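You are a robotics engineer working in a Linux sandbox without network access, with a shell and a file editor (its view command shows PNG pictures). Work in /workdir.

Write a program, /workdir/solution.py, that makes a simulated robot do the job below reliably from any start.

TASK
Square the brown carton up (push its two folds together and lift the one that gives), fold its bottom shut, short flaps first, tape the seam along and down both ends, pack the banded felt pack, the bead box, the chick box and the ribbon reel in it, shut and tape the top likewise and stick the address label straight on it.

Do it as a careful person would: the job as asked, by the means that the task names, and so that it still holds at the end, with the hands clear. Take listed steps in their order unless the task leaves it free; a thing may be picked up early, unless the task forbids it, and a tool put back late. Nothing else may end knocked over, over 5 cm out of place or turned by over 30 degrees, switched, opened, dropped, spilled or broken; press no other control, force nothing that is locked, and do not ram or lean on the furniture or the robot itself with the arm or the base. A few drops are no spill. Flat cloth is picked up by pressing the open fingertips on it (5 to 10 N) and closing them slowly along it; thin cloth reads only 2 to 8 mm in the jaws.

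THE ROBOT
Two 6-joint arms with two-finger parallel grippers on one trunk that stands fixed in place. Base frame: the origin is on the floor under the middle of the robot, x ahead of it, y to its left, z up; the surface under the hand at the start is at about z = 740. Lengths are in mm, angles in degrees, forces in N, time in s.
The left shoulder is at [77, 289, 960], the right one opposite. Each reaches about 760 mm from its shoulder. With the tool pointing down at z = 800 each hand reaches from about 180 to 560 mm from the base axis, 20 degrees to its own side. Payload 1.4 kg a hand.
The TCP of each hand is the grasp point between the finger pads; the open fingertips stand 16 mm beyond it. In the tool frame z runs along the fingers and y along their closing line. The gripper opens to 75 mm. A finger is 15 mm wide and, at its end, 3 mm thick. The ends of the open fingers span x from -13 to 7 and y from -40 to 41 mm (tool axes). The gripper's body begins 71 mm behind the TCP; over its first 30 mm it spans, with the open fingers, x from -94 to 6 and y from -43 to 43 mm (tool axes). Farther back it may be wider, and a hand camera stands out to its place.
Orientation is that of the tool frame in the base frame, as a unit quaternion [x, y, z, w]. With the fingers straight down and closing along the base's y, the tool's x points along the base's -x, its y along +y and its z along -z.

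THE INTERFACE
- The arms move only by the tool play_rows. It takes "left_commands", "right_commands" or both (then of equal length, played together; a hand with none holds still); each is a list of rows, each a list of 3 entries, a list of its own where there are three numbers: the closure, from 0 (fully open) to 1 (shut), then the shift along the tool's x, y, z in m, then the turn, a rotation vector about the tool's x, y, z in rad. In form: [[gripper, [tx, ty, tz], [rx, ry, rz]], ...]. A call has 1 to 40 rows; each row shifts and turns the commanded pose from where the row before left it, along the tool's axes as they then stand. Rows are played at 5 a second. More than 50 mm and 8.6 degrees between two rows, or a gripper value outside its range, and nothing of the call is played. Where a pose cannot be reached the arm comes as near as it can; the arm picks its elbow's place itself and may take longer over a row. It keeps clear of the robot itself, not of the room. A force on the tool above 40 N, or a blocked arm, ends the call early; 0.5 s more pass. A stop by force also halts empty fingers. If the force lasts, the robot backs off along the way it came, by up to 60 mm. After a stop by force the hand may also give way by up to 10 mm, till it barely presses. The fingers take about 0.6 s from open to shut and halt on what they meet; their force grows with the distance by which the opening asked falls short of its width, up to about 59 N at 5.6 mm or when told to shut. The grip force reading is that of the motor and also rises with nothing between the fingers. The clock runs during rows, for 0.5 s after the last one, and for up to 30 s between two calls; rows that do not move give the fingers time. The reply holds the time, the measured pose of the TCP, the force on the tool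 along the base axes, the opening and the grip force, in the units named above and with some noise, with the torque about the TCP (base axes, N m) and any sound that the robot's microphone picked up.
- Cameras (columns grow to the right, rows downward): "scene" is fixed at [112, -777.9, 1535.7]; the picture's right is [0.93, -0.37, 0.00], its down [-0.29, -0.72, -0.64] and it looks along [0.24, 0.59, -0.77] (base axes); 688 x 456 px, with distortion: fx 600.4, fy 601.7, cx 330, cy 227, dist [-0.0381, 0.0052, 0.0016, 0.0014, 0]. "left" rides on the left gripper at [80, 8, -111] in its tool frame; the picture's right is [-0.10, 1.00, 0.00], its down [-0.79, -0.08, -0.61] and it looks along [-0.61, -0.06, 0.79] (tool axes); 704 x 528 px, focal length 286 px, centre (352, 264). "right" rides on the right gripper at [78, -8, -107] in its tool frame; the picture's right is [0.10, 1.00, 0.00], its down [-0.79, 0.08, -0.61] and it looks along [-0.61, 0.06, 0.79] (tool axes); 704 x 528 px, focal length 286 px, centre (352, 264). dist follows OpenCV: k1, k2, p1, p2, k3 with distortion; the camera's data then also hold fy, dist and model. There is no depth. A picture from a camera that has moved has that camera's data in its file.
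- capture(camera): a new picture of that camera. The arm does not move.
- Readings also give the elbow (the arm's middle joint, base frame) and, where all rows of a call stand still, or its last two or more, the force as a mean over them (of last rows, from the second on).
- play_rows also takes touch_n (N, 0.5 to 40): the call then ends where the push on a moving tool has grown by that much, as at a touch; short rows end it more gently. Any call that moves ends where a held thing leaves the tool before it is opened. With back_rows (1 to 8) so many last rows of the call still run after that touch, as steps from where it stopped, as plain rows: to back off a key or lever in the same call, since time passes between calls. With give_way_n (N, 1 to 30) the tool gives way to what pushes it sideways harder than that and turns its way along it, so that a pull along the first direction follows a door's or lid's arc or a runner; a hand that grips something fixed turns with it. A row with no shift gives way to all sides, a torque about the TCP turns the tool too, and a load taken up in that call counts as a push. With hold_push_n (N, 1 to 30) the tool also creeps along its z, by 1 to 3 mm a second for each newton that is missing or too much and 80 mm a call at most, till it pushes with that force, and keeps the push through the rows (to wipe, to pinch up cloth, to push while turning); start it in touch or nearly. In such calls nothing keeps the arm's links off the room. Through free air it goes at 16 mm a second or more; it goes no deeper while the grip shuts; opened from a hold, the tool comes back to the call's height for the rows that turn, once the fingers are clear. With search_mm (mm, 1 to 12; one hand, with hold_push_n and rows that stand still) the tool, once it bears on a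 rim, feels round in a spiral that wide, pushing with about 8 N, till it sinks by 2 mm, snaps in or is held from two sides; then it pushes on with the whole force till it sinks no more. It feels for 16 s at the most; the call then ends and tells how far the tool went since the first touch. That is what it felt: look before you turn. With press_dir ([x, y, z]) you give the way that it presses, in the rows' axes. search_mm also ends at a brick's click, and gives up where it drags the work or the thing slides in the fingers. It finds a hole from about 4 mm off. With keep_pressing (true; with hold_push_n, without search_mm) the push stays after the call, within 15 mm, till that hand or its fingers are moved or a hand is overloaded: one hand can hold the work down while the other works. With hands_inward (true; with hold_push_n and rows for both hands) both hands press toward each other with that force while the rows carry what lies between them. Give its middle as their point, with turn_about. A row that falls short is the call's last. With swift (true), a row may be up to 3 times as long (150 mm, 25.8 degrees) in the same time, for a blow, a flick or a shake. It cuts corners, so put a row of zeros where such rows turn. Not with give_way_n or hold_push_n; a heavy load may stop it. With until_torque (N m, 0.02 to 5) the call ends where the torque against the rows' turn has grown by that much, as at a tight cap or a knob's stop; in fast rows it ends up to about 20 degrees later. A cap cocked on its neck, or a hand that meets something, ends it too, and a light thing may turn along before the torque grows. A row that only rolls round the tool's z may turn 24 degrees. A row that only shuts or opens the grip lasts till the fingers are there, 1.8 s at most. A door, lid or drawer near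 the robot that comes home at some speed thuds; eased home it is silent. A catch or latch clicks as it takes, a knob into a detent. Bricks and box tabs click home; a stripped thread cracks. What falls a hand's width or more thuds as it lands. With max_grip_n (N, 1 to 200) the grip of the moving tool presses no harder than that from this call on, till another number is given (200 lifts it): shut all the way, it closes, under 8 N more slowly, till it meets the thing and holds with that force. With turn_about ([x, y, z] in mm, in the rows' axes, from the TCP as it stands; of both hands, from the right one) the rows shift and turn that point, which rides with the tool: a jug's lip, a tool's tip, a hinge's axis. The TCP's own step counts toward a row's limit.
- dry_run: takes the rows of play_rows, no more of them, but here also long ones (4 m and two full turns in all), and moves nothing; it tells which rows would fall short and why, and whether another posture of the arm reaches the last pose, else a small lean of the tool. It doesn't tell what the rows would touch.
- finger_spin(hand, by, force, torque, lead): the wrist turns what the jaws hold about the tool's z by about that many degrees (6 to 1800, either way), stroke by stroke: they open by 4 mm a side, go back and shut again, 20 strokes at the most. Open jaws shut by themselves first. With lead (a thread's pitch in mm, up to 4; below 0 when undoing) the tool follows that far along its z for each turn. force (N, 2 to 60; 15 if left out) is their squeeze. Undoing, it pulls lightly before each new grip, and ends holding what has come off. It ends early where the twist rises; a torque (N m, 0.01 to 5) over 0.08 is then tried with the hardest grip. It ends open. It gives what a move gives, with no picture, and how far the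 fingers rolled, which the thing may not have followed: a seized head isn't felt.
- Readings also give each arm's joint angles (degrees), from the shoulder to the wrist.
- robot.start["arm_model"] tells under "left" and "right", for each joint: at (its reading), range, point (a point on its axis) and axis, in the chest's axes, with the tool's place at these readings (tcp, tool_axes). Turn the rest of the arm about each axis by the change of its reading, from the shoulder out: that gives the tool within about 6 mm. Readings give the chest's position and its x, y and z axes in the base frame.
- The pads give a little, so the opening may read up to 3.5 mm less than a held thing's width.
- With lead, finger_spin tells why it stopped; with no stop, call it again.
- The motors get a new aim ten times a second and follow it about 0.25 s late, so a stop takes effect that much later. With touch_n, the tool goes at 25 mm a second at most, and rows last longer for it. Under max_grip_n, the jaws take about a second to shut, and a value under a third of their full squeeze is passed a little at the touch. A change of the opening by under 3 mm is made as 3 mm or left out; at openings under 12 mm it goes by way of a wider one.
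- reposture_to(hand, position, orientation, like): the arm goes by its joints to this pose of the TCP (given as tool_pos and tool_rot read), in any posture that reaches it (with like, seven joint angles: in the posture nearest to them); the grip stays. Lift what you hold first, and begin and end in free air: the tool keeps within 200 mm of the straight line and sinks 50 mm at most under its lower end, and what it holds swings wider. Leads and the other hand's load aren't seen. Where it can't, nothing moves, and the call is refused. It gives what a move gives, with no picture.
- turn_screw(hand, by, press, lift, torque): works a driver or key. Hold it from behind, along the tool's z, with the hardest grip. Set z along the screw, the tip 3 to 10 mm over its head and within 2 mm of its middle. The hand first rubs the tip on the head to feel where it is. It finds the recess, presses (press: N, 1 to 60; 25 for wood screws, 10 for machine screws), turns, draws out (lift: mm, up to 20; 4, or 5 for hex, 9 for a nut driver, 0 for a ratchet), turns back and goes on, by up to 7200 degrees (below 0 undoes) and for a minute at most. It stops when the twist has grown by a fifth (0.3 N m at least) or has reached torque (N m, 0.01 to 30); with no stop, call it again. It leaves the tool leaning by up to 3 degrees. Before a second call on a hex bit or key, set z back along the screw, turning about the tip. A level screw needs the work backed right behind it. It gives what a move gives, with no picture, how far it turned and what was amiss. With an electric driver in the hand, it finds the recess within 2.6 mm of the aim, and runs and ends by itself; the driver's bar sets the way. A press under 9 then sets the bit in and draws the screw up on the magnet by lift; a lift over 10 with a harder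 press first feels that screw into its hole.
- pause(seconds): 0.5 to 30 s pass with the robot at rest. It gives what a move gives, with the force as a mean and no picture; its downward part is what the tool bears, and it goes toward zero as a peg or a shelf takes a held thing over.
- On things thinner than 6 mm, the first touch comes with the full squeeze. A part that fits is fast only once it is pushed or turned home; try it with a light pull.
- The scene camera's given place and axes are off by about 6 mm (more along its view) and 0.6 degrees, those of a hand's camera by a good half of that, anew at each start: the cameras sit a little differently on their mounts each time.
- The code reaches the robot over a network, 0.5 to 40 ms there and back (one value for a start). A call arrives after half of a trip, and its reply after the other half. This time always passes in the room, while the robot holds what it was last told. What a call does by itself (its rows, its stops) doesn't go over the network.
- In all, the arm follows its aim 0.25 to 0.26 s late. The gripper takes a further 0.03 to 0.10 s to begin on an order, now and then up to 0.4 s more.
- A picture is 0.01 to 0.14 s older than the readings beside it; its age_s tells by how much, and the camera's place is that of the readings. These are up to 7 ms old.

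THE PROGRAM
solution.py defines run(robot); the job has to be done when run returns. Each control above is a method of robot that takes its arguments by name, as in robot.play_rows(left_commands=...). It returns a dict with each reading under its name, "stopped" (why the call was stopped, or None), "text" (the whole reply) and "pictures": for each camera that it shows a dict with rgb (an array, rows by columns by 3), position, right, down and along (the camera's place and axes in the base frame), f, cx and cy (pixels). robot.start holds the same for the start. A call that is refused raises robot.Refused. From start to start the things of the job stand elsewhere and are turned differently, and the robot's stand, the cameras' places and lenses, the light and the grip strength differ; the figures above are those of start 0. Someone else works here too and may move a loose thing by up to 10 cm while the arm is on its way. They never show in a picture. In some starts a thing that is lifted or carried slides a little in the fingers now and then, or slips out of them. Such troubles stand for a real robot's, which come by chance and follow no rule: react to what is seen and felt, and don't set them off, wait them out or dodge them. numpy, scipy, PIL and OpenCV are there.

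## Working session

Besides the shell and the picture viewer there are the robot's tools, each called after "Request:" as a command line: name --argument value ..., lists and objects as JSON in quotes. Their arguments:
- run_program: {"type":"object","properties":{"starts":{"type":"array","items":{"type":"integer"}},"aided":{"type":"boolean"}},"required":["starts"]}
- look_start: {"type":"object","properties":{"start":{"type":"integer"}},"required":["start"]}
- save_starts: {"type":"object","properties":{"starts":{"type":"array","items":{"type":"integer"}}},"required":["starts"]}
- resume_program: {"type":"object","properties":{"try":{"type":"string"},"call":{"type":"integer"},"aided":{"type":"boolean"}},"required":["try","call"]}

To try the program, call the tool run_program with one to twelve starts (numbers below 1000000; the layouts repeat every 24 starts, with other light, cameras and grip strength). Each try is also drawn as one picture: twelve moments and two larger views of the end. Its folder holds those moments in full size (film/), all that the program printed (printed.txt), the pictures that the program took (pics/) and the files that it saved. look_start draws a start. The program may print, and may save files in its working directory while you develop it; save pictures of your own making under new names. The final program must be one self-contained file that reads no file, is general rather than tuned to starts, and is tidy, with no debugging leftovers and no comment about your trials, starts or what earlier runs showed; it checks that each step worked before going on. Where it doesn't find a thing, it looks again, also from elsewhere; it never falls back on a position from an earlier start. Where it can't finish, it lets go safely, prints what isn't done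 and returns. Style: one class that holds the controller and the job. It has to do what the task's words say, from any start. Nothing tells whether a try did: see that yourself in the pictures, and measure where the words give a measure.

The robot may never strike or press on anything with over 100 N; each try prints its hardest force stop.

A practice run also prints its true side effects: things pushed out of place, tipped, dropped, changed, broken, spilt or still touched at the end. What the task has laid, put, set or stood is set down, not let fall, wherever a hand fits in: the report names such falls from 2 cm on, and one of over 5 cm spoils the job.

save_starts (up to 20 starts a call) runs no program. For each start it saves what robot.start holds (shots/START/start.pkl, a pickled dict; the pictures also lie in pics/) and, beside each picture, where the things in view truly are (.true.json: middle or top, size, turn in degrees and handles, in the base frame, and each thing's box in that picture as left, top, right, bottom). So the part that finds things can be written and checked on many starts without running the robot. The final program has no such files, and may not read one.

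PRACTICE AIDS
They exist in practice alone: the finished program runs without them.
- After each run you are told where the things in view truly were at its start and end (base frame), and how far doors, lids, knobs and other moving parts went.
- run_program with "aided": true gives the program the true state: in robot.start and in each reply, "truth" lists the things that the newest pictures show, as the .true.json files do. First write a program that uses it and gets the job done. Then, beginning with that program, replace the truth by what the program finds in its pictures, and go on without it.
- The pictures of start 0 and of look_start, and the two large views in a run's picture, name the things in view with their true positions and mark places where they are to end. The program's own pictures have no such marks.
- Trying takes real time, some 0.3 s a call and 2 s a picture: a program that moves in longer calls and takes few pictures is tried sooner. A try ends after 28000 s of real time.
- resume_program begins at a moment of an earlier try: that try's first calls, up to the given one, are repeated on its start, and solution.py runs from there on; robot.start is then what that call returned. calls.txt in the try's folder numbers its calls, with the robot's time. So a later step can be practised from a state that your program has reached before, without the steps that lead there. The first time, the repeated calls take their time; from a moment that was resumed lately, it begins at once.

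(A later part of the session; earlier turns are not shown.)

```bash
cd /workdir; python3 fr.py runs/017_start1 runs/017_start2
```

```text
runs/017_start1 left creep [0.1 0.1 0.2 0.2 0.1 0.1]
0 up 0.22±0.16 dn -0.07±0.14 stuck range [0.07 0.4 ] 21 21 2
1 up 0.30±0.23 dn -0.15±0.18 stuck range [-0.46  0.28] 20 16 5
2 up 0.13±0.24 dn -0.34±0.29 stuck range [-0.8   0.52] 14 17 5
3 up 0.19±0.18 dn -0.17±0.19 stuck range [-0.21  0.27] 21 18 3
4 up 0.20±0.13 dn -0.30±0.13 stuck range [-0.29  0.51] 19 17 7
5 up 0.22±0.20 dn -0.11±0.18 stuck range [-0.18  0.39] 19 20 2
runs/017_start1 right creep [0.2 0.1 0.  0.2 0.2 0.2]
0 up -0.01±0.18 dn -0.35±0.21 stuck range [-0.22  0.1 ] 16 24 2
1 up 0.23±0.20 dn -0.20±0.29 stuck range [-0.33  0.03] 14 24 4
2 up 0.24±0.23 dn -0.40±0.20 stuck range [-0.17 -0.13] 18 18 2
3 up 0.33±0.21 dn -0.10±0.24 stuck range [0.28 0.28] 21 17 1
4 up 0.22±0.15 dn -0.21±0.14 stuck range [-0.16 -0.  ] 20 21 2
5 up 0.17±0.18 dn -0.35±0.23 stuck range [-0.3   0.26] 18 19 3
runs/017_start2 left creep [0.3 0.2 0.1 0.1 0.3 0.4]
0 up 0.15±0.12 dn -0.18±0.16 stuck range [0.3 0.3] 21 21 1
1 up 0.44±0.25 dn -0.14±0.14 stuck range [-0.25  0.29] 18 15 6
2 up 0.01±0.22 dn -0.40±0.25 stuck range [-0.58  0.31] 14 18 6
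3 up 0.24±0.23 dn -0.28±0.17 stuck range  22 19 0
4 up 0.23±0.13 dn -0.30±0.18 stuck range [-0.29  0.3 ] 16 16 4
5 up 0.21±0.14 dn -0.21±0.22 stuck range [-0.08  0.39] 18 22 2
runs/017_start2 right creep [0.1 0.1 0.1 0.1 0.1 0.2]
0 up 0.22±0.12 dn -0.15±0.16 stuck range [0.06 0.06] 15 24 1
1 up 0.25±0.21 dn -0.17±0.24 stuck range [-0.52  0.12] 13 21 4
2 up 0.20±0.20 dn -0.17±0.20 stuck range [-0.55  0.57] 18 18 6
3 up 0.18±0.16 dn -0.28±0.15 stuck range [-0.52 -0.52] 21 20 1
4 up 0.26±0.12 dn -0.18±0.12 stuck range [-0.35  0.33] 18 19 5
5 up 0.25±0.20 dn -0.15±0.13 stuck range [-0.12  0.39] 23 18 3
```

```bash
cd /workdir; python3 - <<'E'
s=open('lib.py').read()
s=s.replace("""    def q(s,h): return np.delete(np.array(s.r[h+'_joint angles'],float),2)""","""    def q(s,h):
        q=ik0(h,np.array(s.r[h+'_tool_pos'],float),Rot.from_quat(s.r[h+'_tool_rot']).as_matrix())[0]; j=np.delete(np.array(s.r[h+'_joint angles'],float),2)
        return q if q is not None and np.abs(q-j).max()<1 else j""")
open('lib.py','w').write(s)
s=open('fake.py').read()
s=s.replace("r[h+'_grip_width']=75*(1-g)","r[h+'_grip_width']=75*(1-g); r[h+'_tool_pos']=p; r[h+'_tool_rot']=Rot.from_matrix(R).as_quat()")
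open('fake.py','w').write(s)
E
cat > exp.py <<'E'
from lib import *
def square(g,back=(90,),FMAX=18,tilt=24,snap=False):
    t=g.truth['brown carton']; c=A(*t['centre']); c[2]=740; e=rot(Z,t['yaw'])@X; n=np.cross(Z,e)
    k0=np.tan(np.radians(tilt)); sn=np.sin(np.radians(tilt))
    RL=frame(-Z+e*k0,-n); RR=frame(-Z-e*k0,-n)
    L=c-110*e; Rr=c+260*e
    wl,wr=4.0/sn-6,9.2/sn-6
    sl=np.sign(RL[:,1]@e); sr=-np.sign(RR[:,1]@e)
    PL=A(-3,sl*(wl/2+3),16); PR=A(-3,sr*(wr/2+3),16)   # foremost edges
    jgo(g,left=[at(L-12*e+Z*60,RL,PL,g=1-wl/75),at(L-12*e+Z*25,RL,PL)],right=[at(Rr+12*e+Z*60,RR,PR,g=1-wr/75),at(Rr+12*e+Z*25,RR,PR)],tag='above')
    g.move(left=at(L-12*e-Z*9,RL,PL),right=at(Rr+12*e-Z*2,RR,PR),mm=6,tag='table')
    z={'left':tip(g,'left',PL)[2]-740,'right':tip(g,'right',PR)[2]-740-8.7}; print(z)
    def pose(F,th,Fz=0):
        P=c+(110+150*np.cos(np.radians(th)))*e+Z*(150*np.sin(np.radians(th))+3.5); d=unit(P-L-3.5*Z)
        k=np.clip((th-20)/70,0,1.3)
        return (loaded('left',at(L+Z*z['left'],frame(-Z+e*(k0+.8*k)+.15*k*n,-n),PL),F*(d@e)*e-Z*3,PL),loaded('right',at(P+Z*z['right'],frame(-Z-e*k0+.45*k*n,-n),PR),-F*d+Fz*Z,PR))
    def hold(seq,tag):
        w=[pose(*s) for s in seq]
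        g.move(left=[a for a,b in w],right=[b for a,b in w],mm=8,deg=2.5,tag=tag)
        print('   tips',f1(tip(g,'left',PL)),f1(tip(g,'right',PR)),g.carton())
    hold([(0,2,-3),(3,2,-3),(6,2,-2)],'touch')
    if snap: g.snap('left','a0'); g.snap('right','a1')
    hold([(12,2),(FMAX,2,1),(FMAX,5,1),(FMAX,9,1)],'push')
    hold([(14,13,1),(9,20),(6,30),(4,45),(4,60)],'lift')
    for th in back:
        hold([(4,a) for a in range(70,th+1,10)],'th%d'%th); g.snap('scene'); print(g.carton())
        P=g.cmd['right'][0]; g.by('right',45*e+30*Z,mm=10); g.robot.pause(seconds=1); g.snap('scene','rel%d'%th); print('released',g.carton())
        if th!=back[-1]:
            a=g.truth['brown carton left wall']['now']; hold([(0,a,3),(2,a)],'again')
    return c,e,n
E
cat > solution.py <<'E'
import sys; sys.path.insert(0,'/workdir')
from lib import *
from exp import *
def run(robot):
    g=Rig(robot,CAL1)
    square(g,(90,100,110),snap=True)
    robot.pause(seconds=10); g.snap('scene','end'); print(g.carton())
E
python3 fake.py 1 2>&1 | grep -E "!!|Error|reach" | cut -c1-150
```

```text
(no output)
```

Request:
run_program --starts '[1]' --aided true

```text
start 1: the program ran to its end; ended at 49 s after 26 calls; force stops 0; side effects: post carton back is still touched; post carton left is still touched; picture: runs/018_start1/film.png
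truly, at the start (base frame, mm): brown carton middle [433.0, -105.0, 742.0], turned -90.0 degrees; banded felt pack middle [288.0, 242.0, 753.0], turned 80.0 degrees; brown carton inside top [391.0, -105.0, 818.0], turned -90.0 degrees; bead box middle [372.0, 131.0, 754.0], turned 160.0 degrees; chick box middle [629.0, 25.0, 757.0], turned 136.0 degrees; ribbon reel middle [415.0, 279.0, 752.0], turned 103.0 degrees; address label middle [588.0, 155.0, 815.0], turned -90.0 degrees; brown carton left bottom flap middle [351.0, -70.0, 748.0], turned to 0.0 degrees (shut 90.0, open 0.0); brown carton front bottom flap middle [347.0, -105.0, 742.0], turned to 0.0 degrees (shut 90.0, open 0.0); brown carton left wall middle [433.0, -70.0, 748.0], turned to 2.0 degrees (shut 90.0, open 0.0); brown carton back bottom flap middle [347.0, -255.0, 751.0], turned to 0.0 degrees (shut 90.0, open 0.0); brown carton back wall middle [433.0, -255.0, 751.0], turned to 178.0 degrees (shut 90.0, open 0.0); brown carton right bottom flap middle [351.0, -290.0, 744.0], turned to -0.0 degrees (shut 90.0, open 0.0); brown carton left top flap middle [515.0, -70.0, 748.0], turned to 0.0 degrees (shut 90.0, open 0.0); brown carton front top flap middle [519.0, -105.0, 742.0], turned to 0.0 degrees (shut 90.0, open 0.0); brown carton right wall middle [433.0, -290.0, 744.0], turned to 2.0 degrees (shut 90.0, open 0.0)
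truly, at the end (base frame, mm): brown carton middle [429.0, -105.0, 747.0], turned -92.0 degrees; banded felt pack middle [288.0, 242.0, 753.0], turned 80.0 degrees; bead box middle [372.0, 131.0, 754.0], turned 160.0 degrees; chick box middle [629.0, 25.0, 757.0], turned 136.0 degrees; ribbon reel middle [415.0, 279.0, 752.0], turned 103.0 degrees; address label middle [588.0, 155.0, 815.0], turned -90.0 degrees; brown carton left wall middle [436.0, 15.0, 823.0], turned to 96.3 degrees (shut 90.0, open 0.0); brown carton right wall middle [430.0, -209.0, 823.0], turned to 96.3 degrees (shut 90.0, open 0.0); brown carton right bottom flap middle [347.0, -206.0, 826.0], turned to -0.0 degrees (shut 90.0, open 0.0); brown carton left top flap middle [518.0, 12.0, 820.0], turned to 0.0 degrees (shut 90.0, open 0.0); brown carton left bottom flap middle [354.0, 17.0, 826.0], turned to 0.0 degrees (shut 90.0, open 0.0); brown carton back wall middle [436.0, -89.0, 899.0], turned to 83.7 degrees (shut 90.0, open 0.0); brown carton right top flap middle [512.0, -211.0, 819.0], turned to -0.0 degrees (shut 90.0, open 0.0); brown carton back bottom flap middle [350.0, -86.0, 903.0], turned to 0.0 degrees (shut 90.0, open 0.0); brown carton front top flap middle [516.0, -108.0, 743.0], turned to 0.3 degrees (shut 90.0, open 0.0); brown carton front bottom flap middle [343.0, -103.0, 751.0], turned to 0.8 degrees (shut 90.0, open 0.0)
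truly, parts that move: brown carton left bottom flap turns from 90 (shut) to 0 (open) degrees: 0 at the start, 0 to 0 on the way, 0 at the end; brown carton front bottom flap turns from 90 (shut) to 0 (open) degrees: 0 at the start, 0 to 0.8 on the way, 0.8 at the end; brown carton left wall turns from 90 (shut) to 0 (open) degrees: 2 at the start, 2 to 116.5 on the way, 96.3 at the end; brown carton back bottom flap turns from 90 (shut) to 0 (open) degrees: 0 at the start, 0 to 0 on the way, 0 at the end; brown carton back wall turns from 90 (shut) to 0 (open) degrees: 178 at the start, 63.5 to 178 on the way, 83.7 at the end; brown carton right bottom flap turns from 90 (shut) to 0 (open) degrees: -0 at the start, -0 to -0 on the way, -0 at the end; brown carton left top flap turns from 90 (shut) to 0 (open) degrees: 0 at the start, 0 to 0 on the way, 0 at the end; brown carton front top flap turns from 90 (shut) to 0 (open) degrees: 0 at the start, 0 to 0.3 on the way, 0.3 at the end
```

```bash
cd /workdir; d=$(./last.sh); cat $d/log.txt | cut -c1-170;  python3 tile.py t 2 1 $d/a0.png $d/a1.png $d/rel90.png $d/end.png
```

```text
   3.6 above L p[430 29 782] e[0.1 0.8 4.6] 0.5° F[0 -1 0] w4.1 R p[431 -395 780] e[0.7 -1.2 4.6] 0.6° F[0 -0 1] w17.0 
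   5.3 table L p[431 28 750] e[1.2 0.2 6.8] 0.3° F[-0 1 3] w4.1 R p[430 -394 759] e[0.2 -0.4 11.1] 0.6° F[-2 0 4] w17.0 
{'left': np.float64(-2.236425687346582), 'right': np.float64(0.23559629505421142)}
   7.4 touch L p[430 12 751] e[1.7 20.2 -1.2] 4.0° F[0 5 2] w4.1 R p[431 -380 760] e[7.4 -26.9 0.7] 5.6° F[-3 -4 2] w16.6 
   tips [432.7 1.1 738.7] [434.0 -363.3 749.7]         lw:2 rw:2 | [433 -105 742] yaw -90.0 tilt 0
  10.6 push L p[429 8 752] e[4.1 73.9 -33.4] 16.1° F[0 16 2] w3.0 R p[430 -375 776] e[16.9 -81.9 -26.5] 18.4° F[-0 -18 1] w15.5 
   tips [432.5 -3.6 740.0] [432.9 -358.4 766.1]         lw:8 rw:8 | [433 -105 742] yaw -90.0 tilt 0
  14.9 lift L p[429 18 749] e[6.4 5.1 8.0] 0.9° F[2 3 4] w3.7 R p[428 -311 881] e[7.2 -19.5 -0.2] 4.7° F[3 -5 2] w16.6 
   tips [433.1 3.5 740.3] [434.5 -294.3 872.1]         lw:58 rw:58 | [433 -105 743] yaw -90.0 tilt 1
  17.9 th90 L p[429 20 747] e[7.2 3.4 11.3] 0.9° F[-0 4 3] w4.1 R p[425 -222 904] e[9.3 -3.2 7.0] 2.1° F[2 -1 3] w17.0 
   tips [433.0 4.7 741.1] [433.3 -205.9 896.9]         lw:95 rw:95 | [433 -104 745] yaw -90.0 tilt 2
        fbf:1 lw:95 rw:95 | [433 -104 745] yaw -90.0 tilt 2
  19.6  R p[414 -267 923] e[-1.9 -2.8 -4.7] 1.3° F[0 -0 -2] w17.0 
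released         fbf:1 lw:72 rw:72 | [428 -104 755] yaw -92.0 tilt 4
  22.8 again L p[429 19 748] e[6.6 -1.3 13.0] 2.4° F[0 2 4] w3.7 R p[425 -274 898] e[3.3 -3.4 4.1] 1.4° F[-1 -1 1] w17.0 
   tips [433.3 4.5 740.8] [432.9 -257.6 889.5]         fbf:1 lw:75 rw:75 | [433 -105 744] yaw -90.0 tilt 1
  25.9 th100 L p[429 20 747] e[7.4 3.2 12.2] 0.8° F[-0 4 3] w4.1 R p[422 -194 901] e[8.5 -0.6 7.1] 1.9° F[1 -1 2] w17.0 
   tips [433.1 5.0 741.3] [431.3 -178.3 893.6]         fbf:1 lw:106 rw:106 | [433 -104 745] yaw -90.0 tilt 2
        fbf:1 lw:106 rw:106 | [433 -104 745] yaw -90.0 tilt 2
  27.7  R p[411 -240 920] e[-2.3 -1.1 -3.8] 0.9° F[-2 -0 -0] w17.0 
released         fbf:1 lw:84 rw:84 | [424 -104 752] yaw -94.0 tilt 3
  30.9 again L p[429 20 747] e[6.7 -1.1 13.6] 2.8° F[2 3 5] w3.7 R p[424 -242 904] e[4.0 -2.5 5.1] 1.4° F[-2 -1 0] w17.0 
   tips [433.3 5.0 740.7] [432.9 -225.4 896.5]         fbf:1 lw:87 rw:87 | [434 -104 744] yaw -89.0 tilt 1
  35.5 th110 L p[428 21 746] e[7.2 2.9 12.8] 1.4° F[-1 5 3] w4.1 R p[420 -169 891] e[8.2 0.5 6.3] 1.6° F[1 -0 2] w17.0 
   tips [433.0 5.2 741.4] [430.0 -153.0 884.7]         fbf:1 lw:116 rw:116 | [434 -105 745] yaw -89.0 tilt 2
        fbf:1 lw:116 rw:116 | [434 -105 745] yaw -89.0 tilt 2
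  37.2  R p[412 -216 909] e[-0.0 -1.7 -5.8] 0.9° F[-0 0 -0] w17.0 
released         fbf:1 lw:97 rw:97 | [429 -105 746] yaw -92.0 tilt 2
        fbf:1 lw:96 rw:96 | [429 -105 747] yaw -92.0 tilt 2
```

View /workdir/v/t.png

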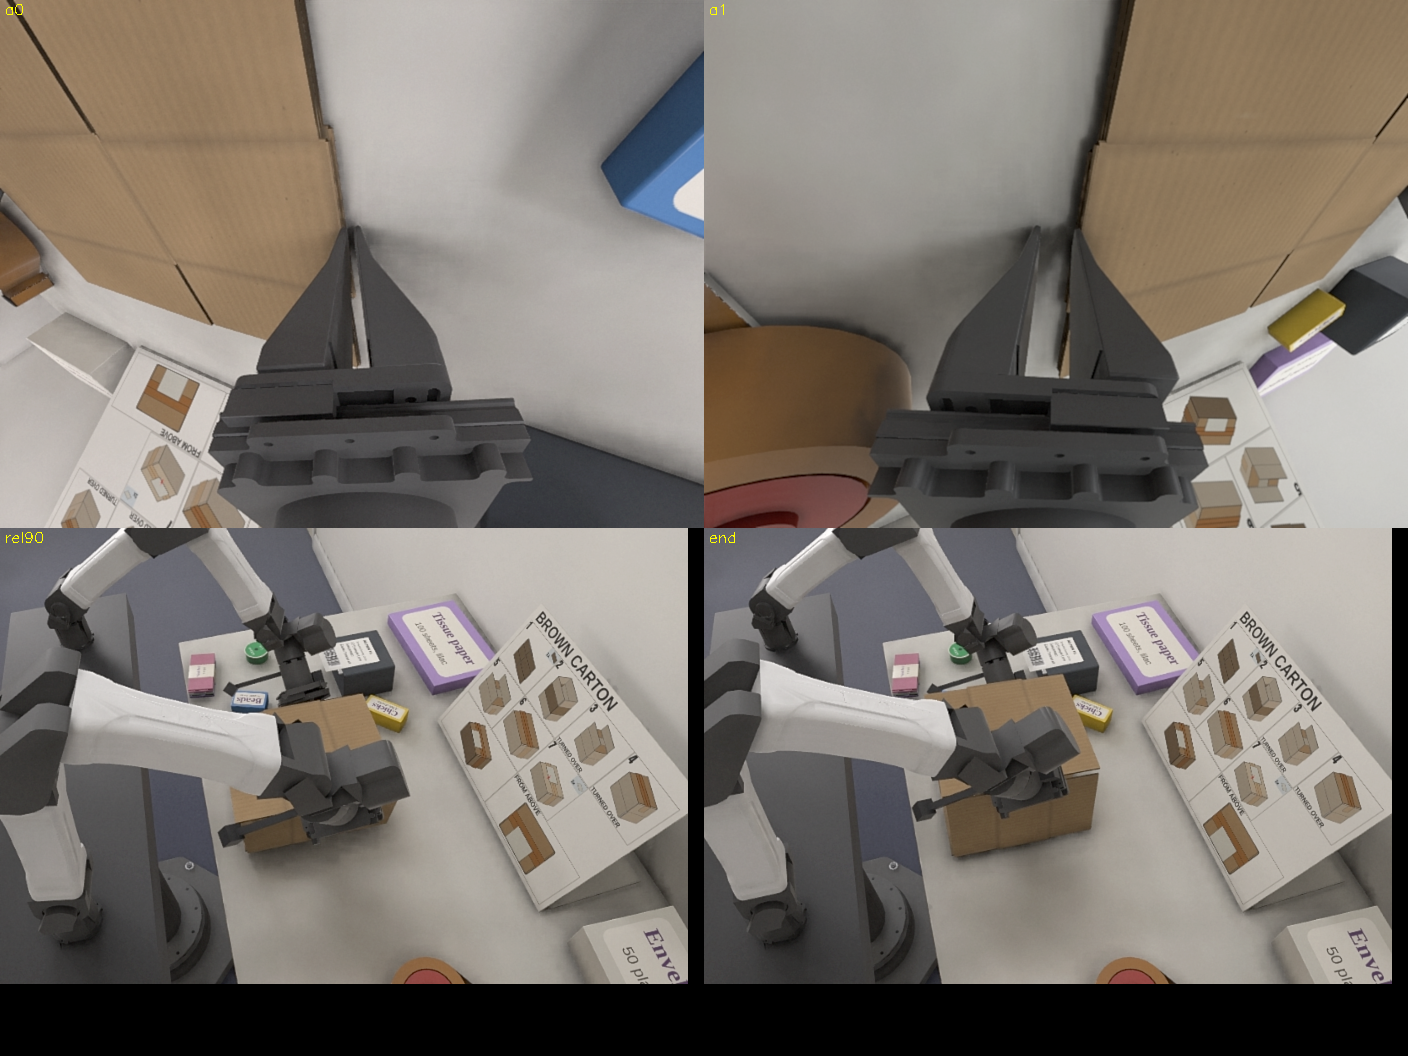

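```bash
cd /workdir
d=runs/004_start0; python3 tile.py t 3 0.9 $d/g0.png $d/g1.png $d/g2.png $d/g3.png $d/g4.png $d/g6.png
```

```text
(no output)
```

View /workdir/v/t.png

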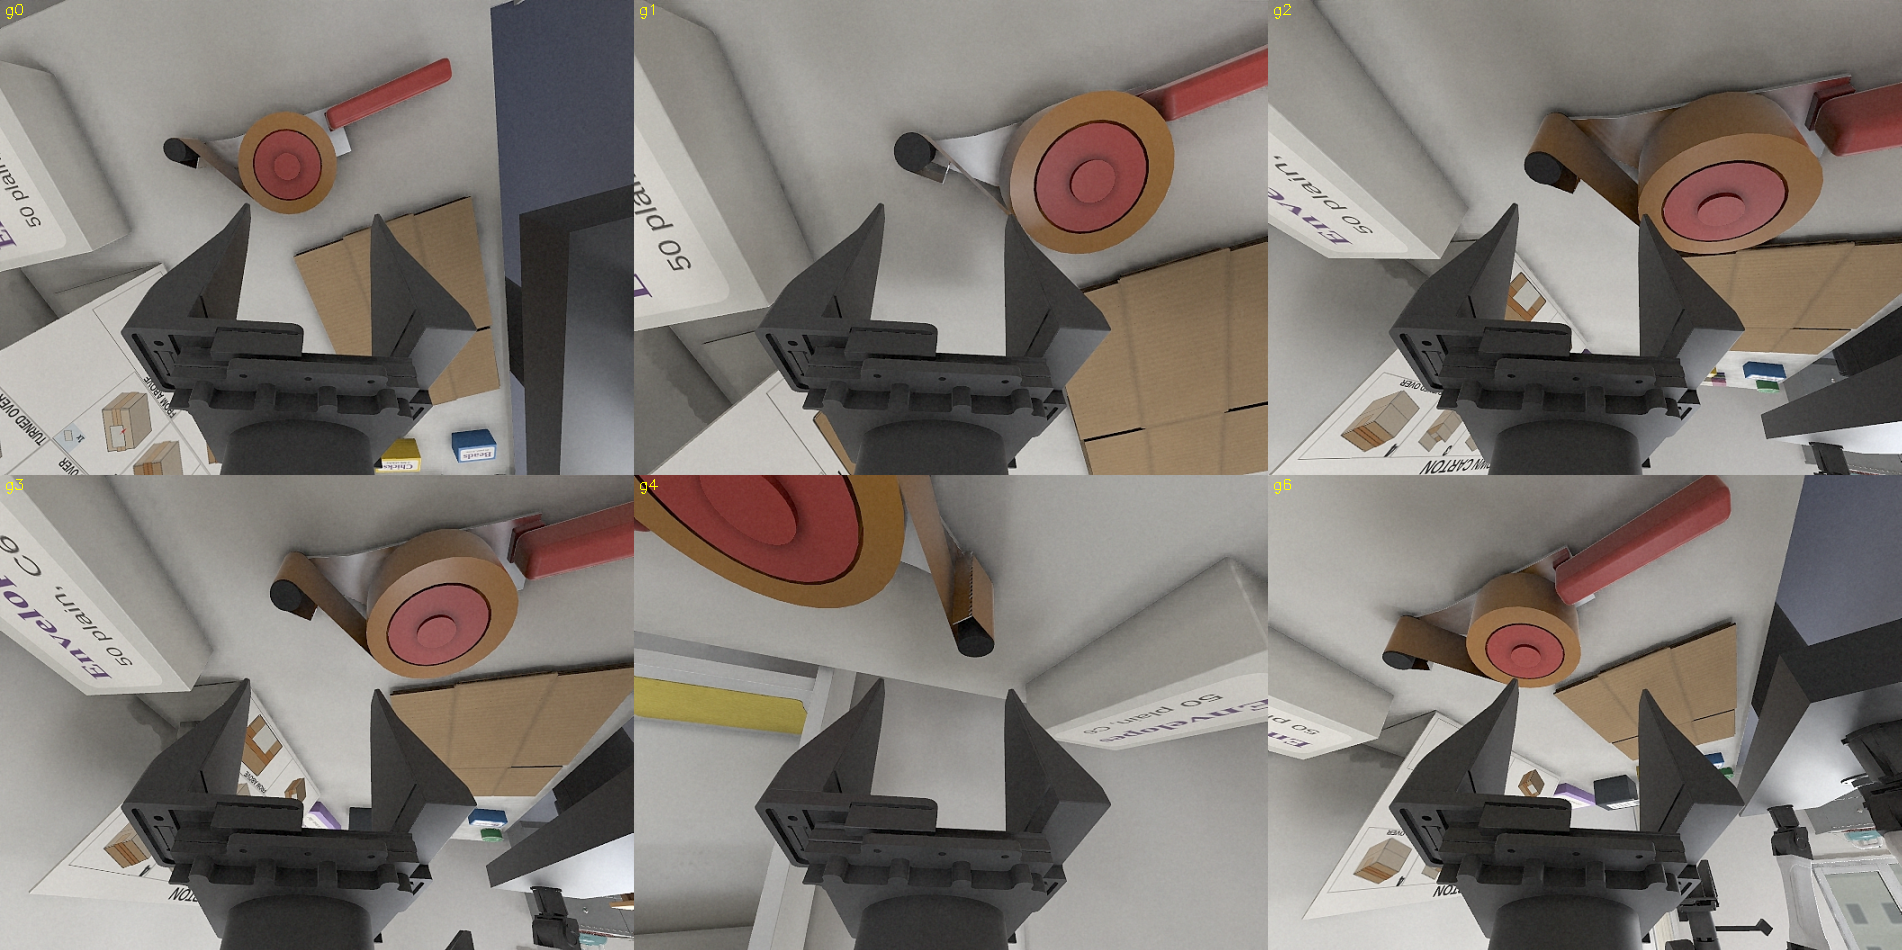

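```bash
cd /workdir; cat > lay.py <<'E'
from lib import *
import json,glob
tiles=[]
S=0.36
def px(p): return (int((420-p[1])*S),int((900-p[0])*S))
for k in range(24):
    st=pickle.load(open('shots/%d/start.pkl'%k,'rb')); T={}
    for j in glob.glob('shots/%d/pics/*.true.json'%k):
        for t in json.load(open(j))['things']: T[t['name']]=t
    pic=st['pictures']['scene']; W,H=int(1250*S),int(900*S)
    u,v=np.meshgrid(np.arange(W),np.arange(H)); P=np.stack([900-v/S,420-u/S,0*u+750],-1).reshape(-1,3)
    uv=project(pic,P).reshape(H,W,2).astype(np.float32)
    im=cv2.remap(np.ascontiguousarray(pic['rgb'][...,::-1]),uv[...,0],uv[...,1],cv2.INTER_LINEAR)
    for n,t in T.items():
        if 'size' not in t or 'centre' not in t: continue
        c=A(*t['centre']); e=rot(Z,t['yaw'])@X; nn=np.cross(Z,e); a,b=t['size'][:2]
        if n=='brown carton': c=c+75*e; a,b=370,248; cv2.line(im,px(c),px(c+100*nn),(0,255,255),1); print(k,f0(c[:2]),t['yaw'],[(m,f0(T[m]['centre'][:2]),T[m]['yaw']) for m in T if 'gun' in m or 'leaf' in m])
        cv2.polylines(im,[np.array([px(c+i*a/2*e+j*b/2*nn) for i,j in((1,1),(1,-1),(-1,-1),(-1,1))])],True,(0,255,0),1)
    for y in(300,-300): cv2.circle(im,px((60,y)),4,(0,0,255),-1)
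    cv2.putText(im,str(k),(3,14),0,.5,(0,255,255)); tiles.append(im)
cv2.imwrite('v/lay.png',np.vstack([np.hstack(tiles[i:i+4]) for i in range(0,24,4)]))
E
python3 lay.py
```

```text
0 [305 -265] -86.0 []
1 [433 -180] -90.0 []
2 [373 -202] -76.0 []
4 [410 -227] -99.0 []
5 [531 -209] -33.0 []
6 [534 -224] -84.0 []
9 [396 -212] -112.0 []
10 [364 -351] -98.0 []
11 [514 -257] -7.0 []
12 [422 -306] -99.0 []
13 [383 -180] -90.0 []
14 [440 -329] -96.0 []
15 [490 -400] -101.0 []
16 [561 -293] -20.0 []
18 [385 -282] -84.0 []
19 [498 -160] -94.0 []
21 [402 -259] -85.0 []
22 [438 -392] -95.0 []
```

View /workdir/v/lay.png

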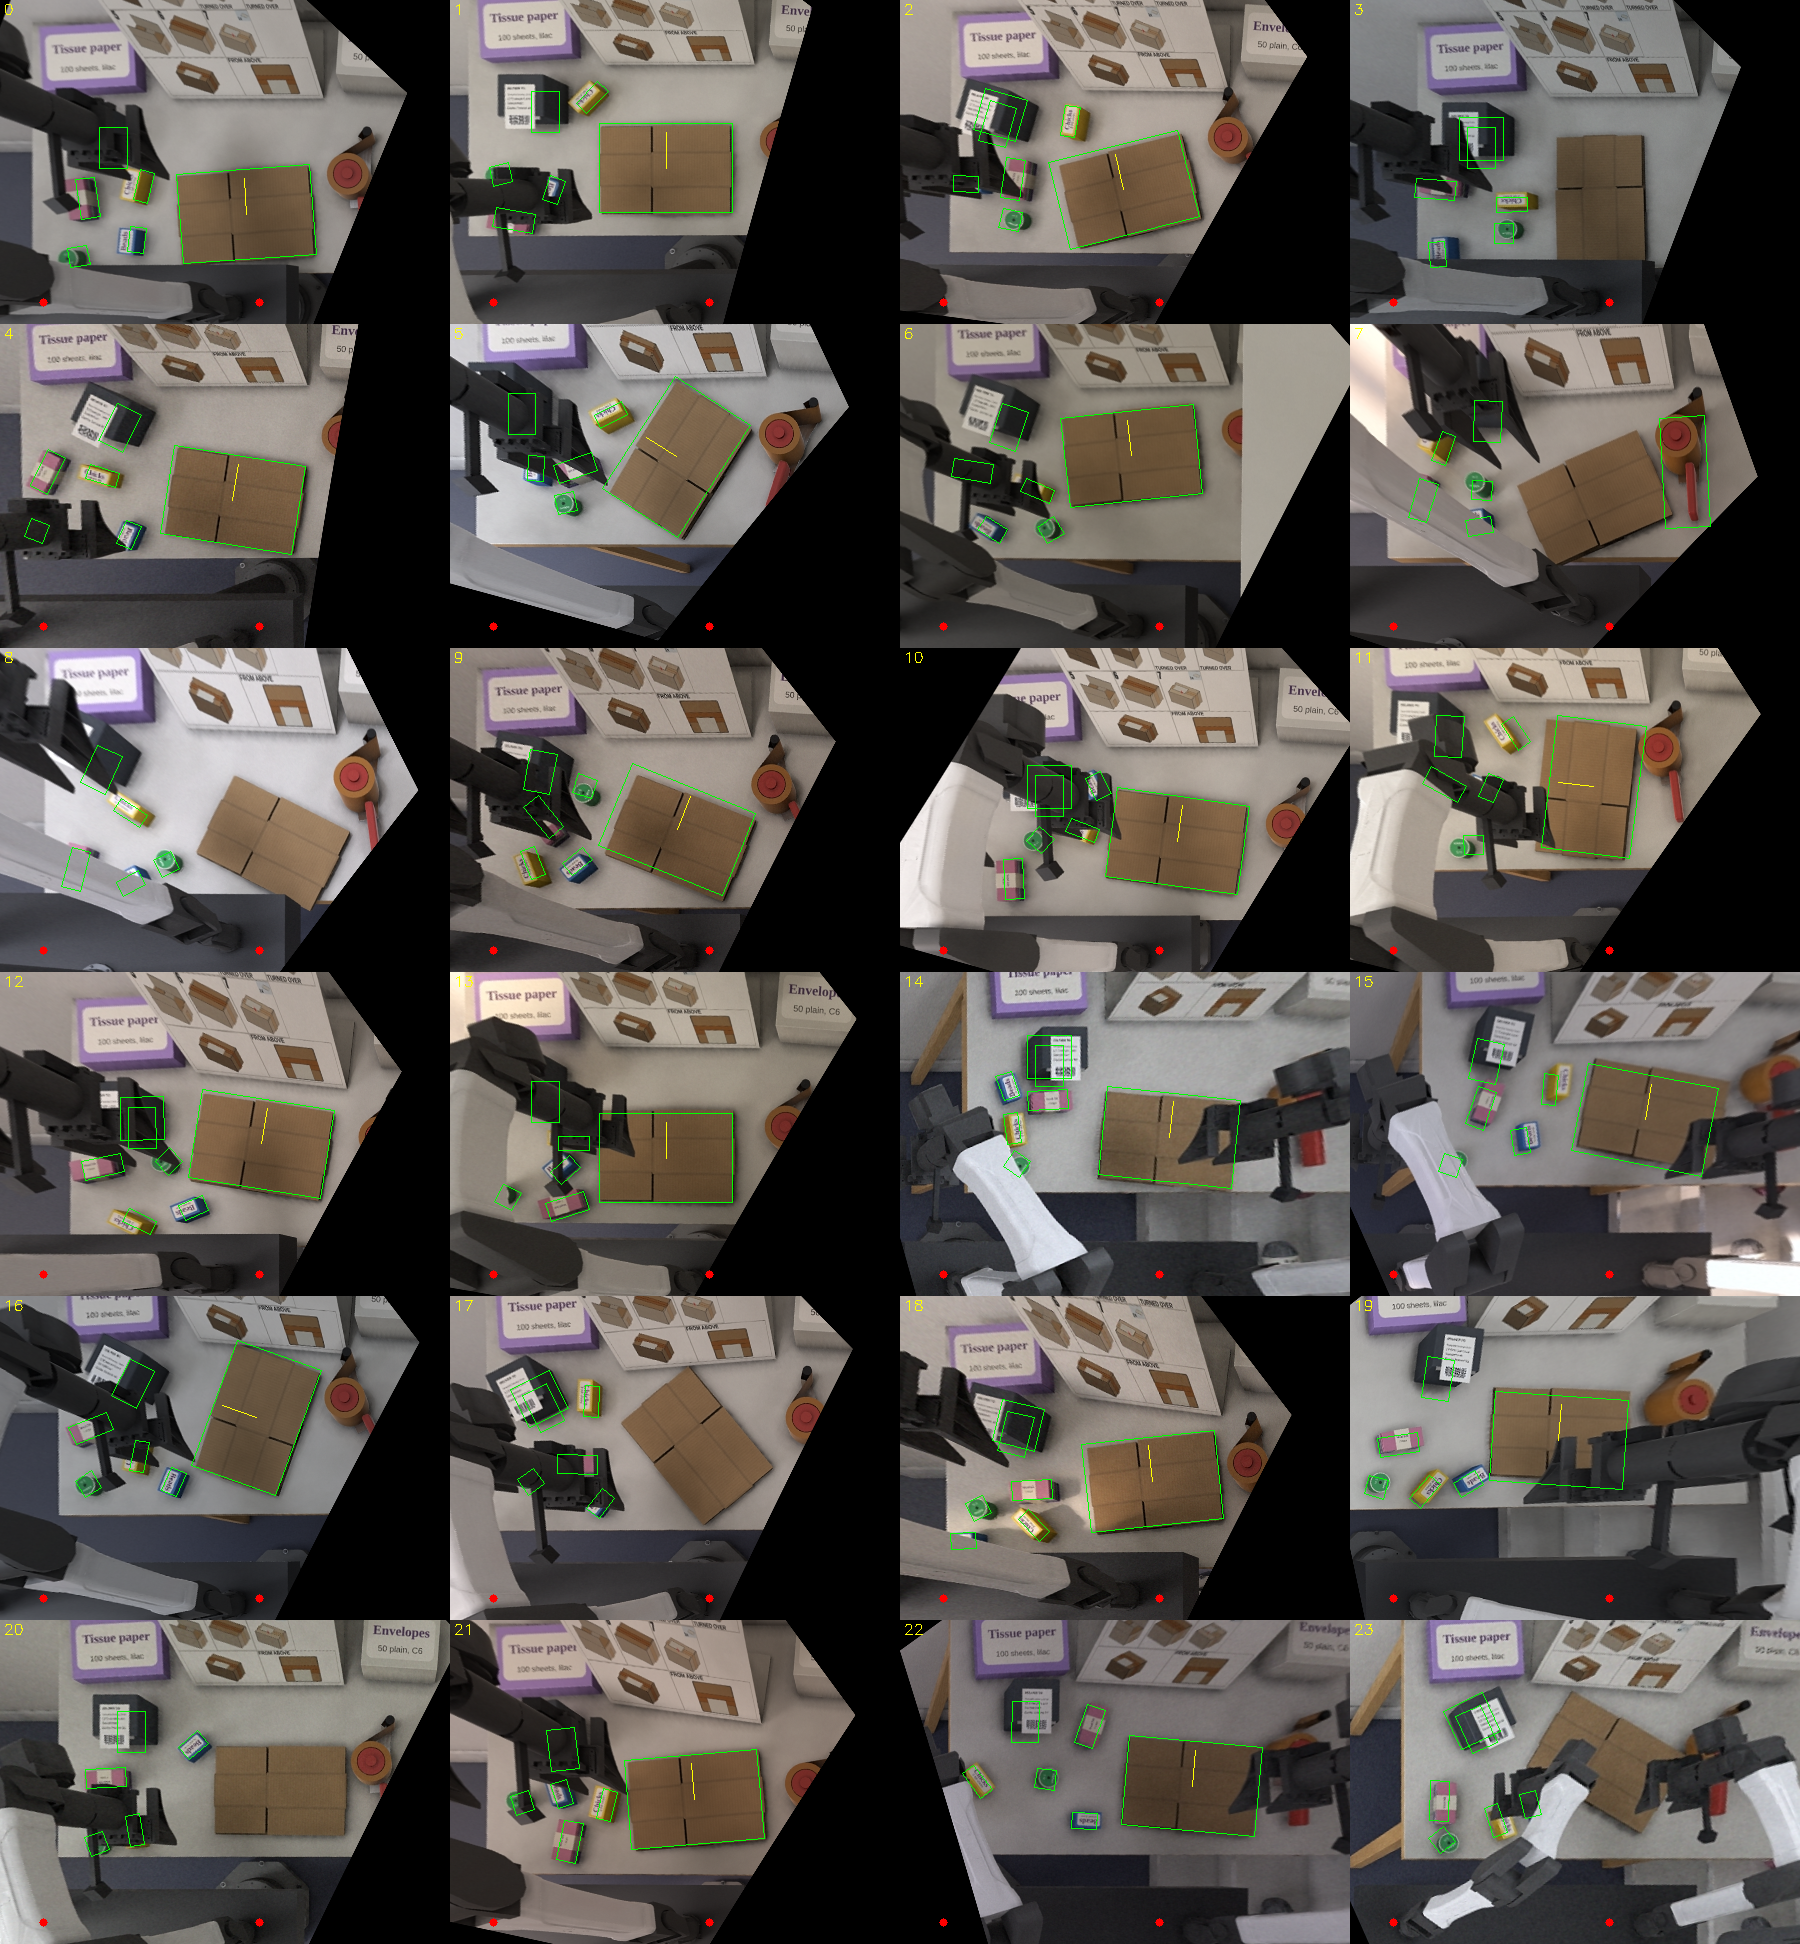

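```bash
cd /workdir
cat > geo.py <<'E'
from lib import *
import lib, math
def _hand_points(w):
    pts=[]
    for z,x0,t in((16,-10,3),(0,-28,7),(-18,-51,12),(-35,-72,19),(-52,-94,27),(-70,-94,27)):
        for x in np.linspace(x0,7,2+int((7-x0)/30)):
            pts+=[(x,s*(w/2+t),z,0) for s in(1,-1)]
    pts+=[(x,y,z,0) for x in(-94,-44,6) for y in(-45,0,45) for z in(-72,-101)]
    pts+=[(-44,0,z,33) for z in(-115,-140,-166)]+[(x,0,-119,r) for x,r in((10,9),(35,9),(58,9),(88,22))]
    return np.array(pts,float)
def body(h,q,w=75):
    "spheres (x,y,z,r) that cover hand and arm; q in reading space"
    p,R,(p2,p3,p4,wc)=fk(h,q,True); H=_hand_points(w); qq=q+CAL[h][0]
    R4=rot(Z,-SIDE[h]*qq[0])@rot(Y,qq[1]+qq[2]+qq[3])
    arm=[(*(wc+R4@A(-60,0,0)),42),(*(wc+R4@A(-55,0,-45)),32),(*p4,42)]+[(*(p4+(p3-p4)*t),38) for t in(.2,.4,.6,.8,1)]+[(*(p3+(p2-p3)*t),40) for t in(.25,.5)]
    return np.vstack([np.column_stack([p+H[:,:3]@R.T,H[:,3]]),arm])
def gap(S,box):
    "distance of each sphere to box=(centre,R,half)"
    c,R,hf=box; d=np.abs((S[:,:3]-c)@R)-hf
    return np.linalg.norm(np.maximum(d,0),axis=1)+np.minimum(d.max(1),0)-S[:,3]
def apart(S,T): return (np.linalg.norm(S[:,None,:3]-T[None,:,:3],axis=2)-S[:,None,3]-T[None,:,3]).min()
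PLAT=(A(-20,0,600),np.eye(3),A(150,400,295))
E
cat > /tmp/t1.py <<'E'
import sys; sys.path.insert(0,'/workdir')
from geo import *
def ev(h,c,yaw,gam,cam,a0,sgn):
    e=rot(Z,yaw)@X; n=np.cross(Z,e); d=e*SIDE[h]; m=99; low=999; pl=999
    for t in np.linspace(0,1,7):
        a=rot(e,sgn*(a0+90*t))@Z; z=d*np.sin(np.radians(gam))-a*np.cos(np.radians(gam)); R=frame(z,cam*a)
        P=A(c[0],c[1],820+ (40*t if sgn<0 else 0)+70*np.sin(np.pi*t))-113.5*d
        q,mm=ik(h,*at(P,R))
        if q is None: return -99,0,0
        m=min(m,mm); S=body(h,q); low=min(low,(S[:,2]-S[:,3]).min()-740); pl=min(pl,gap(S[:-3],PLAT).min())
    return m,low,pl
for c,yaw in(((380,-100),-90),((380,-100),-120),((430,-200),-90),((430,-200),-120),((450,-30),-120),((330,-150),-120),((430,-200),-150)):
  for sgn in(-1,1):
    s=''
    for h in SIDE:
        r=sorted([(min(x[0],x[1]-40,x[2],25),gam,cam,a0,x) for gam in(50,60,70,80) for cam in(1,-1) for a0 in range(-105,16,15) if not(gam<60 and cam<0) for x in [ev(h,c,yaw,gam,cam,a0,sgn)]],reverse=True)
        s+=' | %s '%h[0]+' '.join('(g%d c%d a%d: %s)'%(*x[1:4],f0(x[4])) for x in r[:2])
    print(c,yaw,sgn,s)
E
time python3 /tmp/t1.py
```

```text
(380, -100) -90 -1  | l (g60 c-1 a-30: [7 48 111]) (g60 c-1 a-45: [19 45 72]) | r (g60 c-1 a-60: [-1 37 61]) (g60 c-1 a-45: [-15 45 113])
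(380, -100) -90 1  | l (g60 c-1 a-45: [19 45 72]) (g60 c-1 a-30: [-2 37 41]) | r (g60 c-1 a-30: [5 37 61]) (g60 c-1 a-45: [-10 45 113])
(380, -100) -120 -1  | l (g70 c1 a-90: [-10 16 199]) (g60 c-1 a-90: [-11 16 151]) | r (g60 c-1 a-15: [3 47 63]) (g50 c1 a-15: [3 38 44])
(380, -100) -120 1  | l (g70 c1 a0: [-7 16 199]) (g60 c-1 a0: [-11 16 151]) | r (g60 c-1 a-60: [-6 37 32]) (g70 c-1 a-60: [-12 24 5])
(430, -200) -90 -1  | l (g60 c-1 a-45: [20 45 123]) (g60 c-1 a-60: [18 37 97]) | r (g50 c1 a-90: [-15 16 115]) (g50 c1 a-60: [-18 11 143])
(430, -200) -90 1  | l (g60 c-1 a-45: [20 45 123]) (g60 c-1 a-30: [18 37 97]) | r (g50 c1 a0: [-15 16 115]) (g50 c1 a-30: [-13 11 143])
(430, -200) -120 -1  | l (g60 c-1 a-105: [-9 -14 162]) (g80 c1 a15: [-99 0 0]) | r (g60 c-1 a-45: [4 45 32]) (g70 c-1 a-60: [-8 31 -7])
(430, -200) -120 1  | l (g50 c1 a15: [-3 -5 176]) (g70 c-1 a15: [-4 -12 171]) | r (g60 c-1 a-45: [4 45 32]) (g60 c-1 a-60: [-5 37 80])
(450, -30) -120 -1  | l (g50 c1 a-105: [-22 -25 200]) (g60 c-1 a-105: [-47 -51 191]) | r (g60 c-1 a-30: [13 48 63]) (g60 c-1 a-15: [5 47 97])
(450, -30) -120 1  | l (g50 c1 a15: [-22 -25 200]) (g60 c-1 a15: [-47 -51 191]) | r (g60 c-1 a-45: [3 45 27]) (g60 c-1 a-60: [13 37 63])
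(330, -150) -120 -1  | l (g60 c-1 a-75: [2 24 116]) (g70 c-1 a-75: [1 21 142]) | r (g50 c1 a-15: [4 38 9]) (g60 c-1 a-15: [-3 47 31])
(330, -150) -120 1  | l (g60 c-1 a-15: [7 24 116]) (g70 c-1 a-15: [7 20 142]) | r (g60 c-1 a-60: [-11 37 7]) (g70 c-1 a-60: [-5 24 -9])
(430, -200) -150 -1  | l (g80 c1 a15: [-99 0 0]) (g80 c1 a0: [-99 0 0]) | r (g60 c-1 a-15: [-7 47 34]) (g60 c-1 a-30: [-11 48 25])
(430, -200) -150 1  | l (g80 c1 a15: [-99 0 0]) (g80 c1 a0: [-99 0 0]) | r (g60 c-1 a-60: [-11 37 25]) (g60 c-1 a-75: [-7 24 34])
real	0m2.972s
user	0m3.081s
sys	0m0.055s
```

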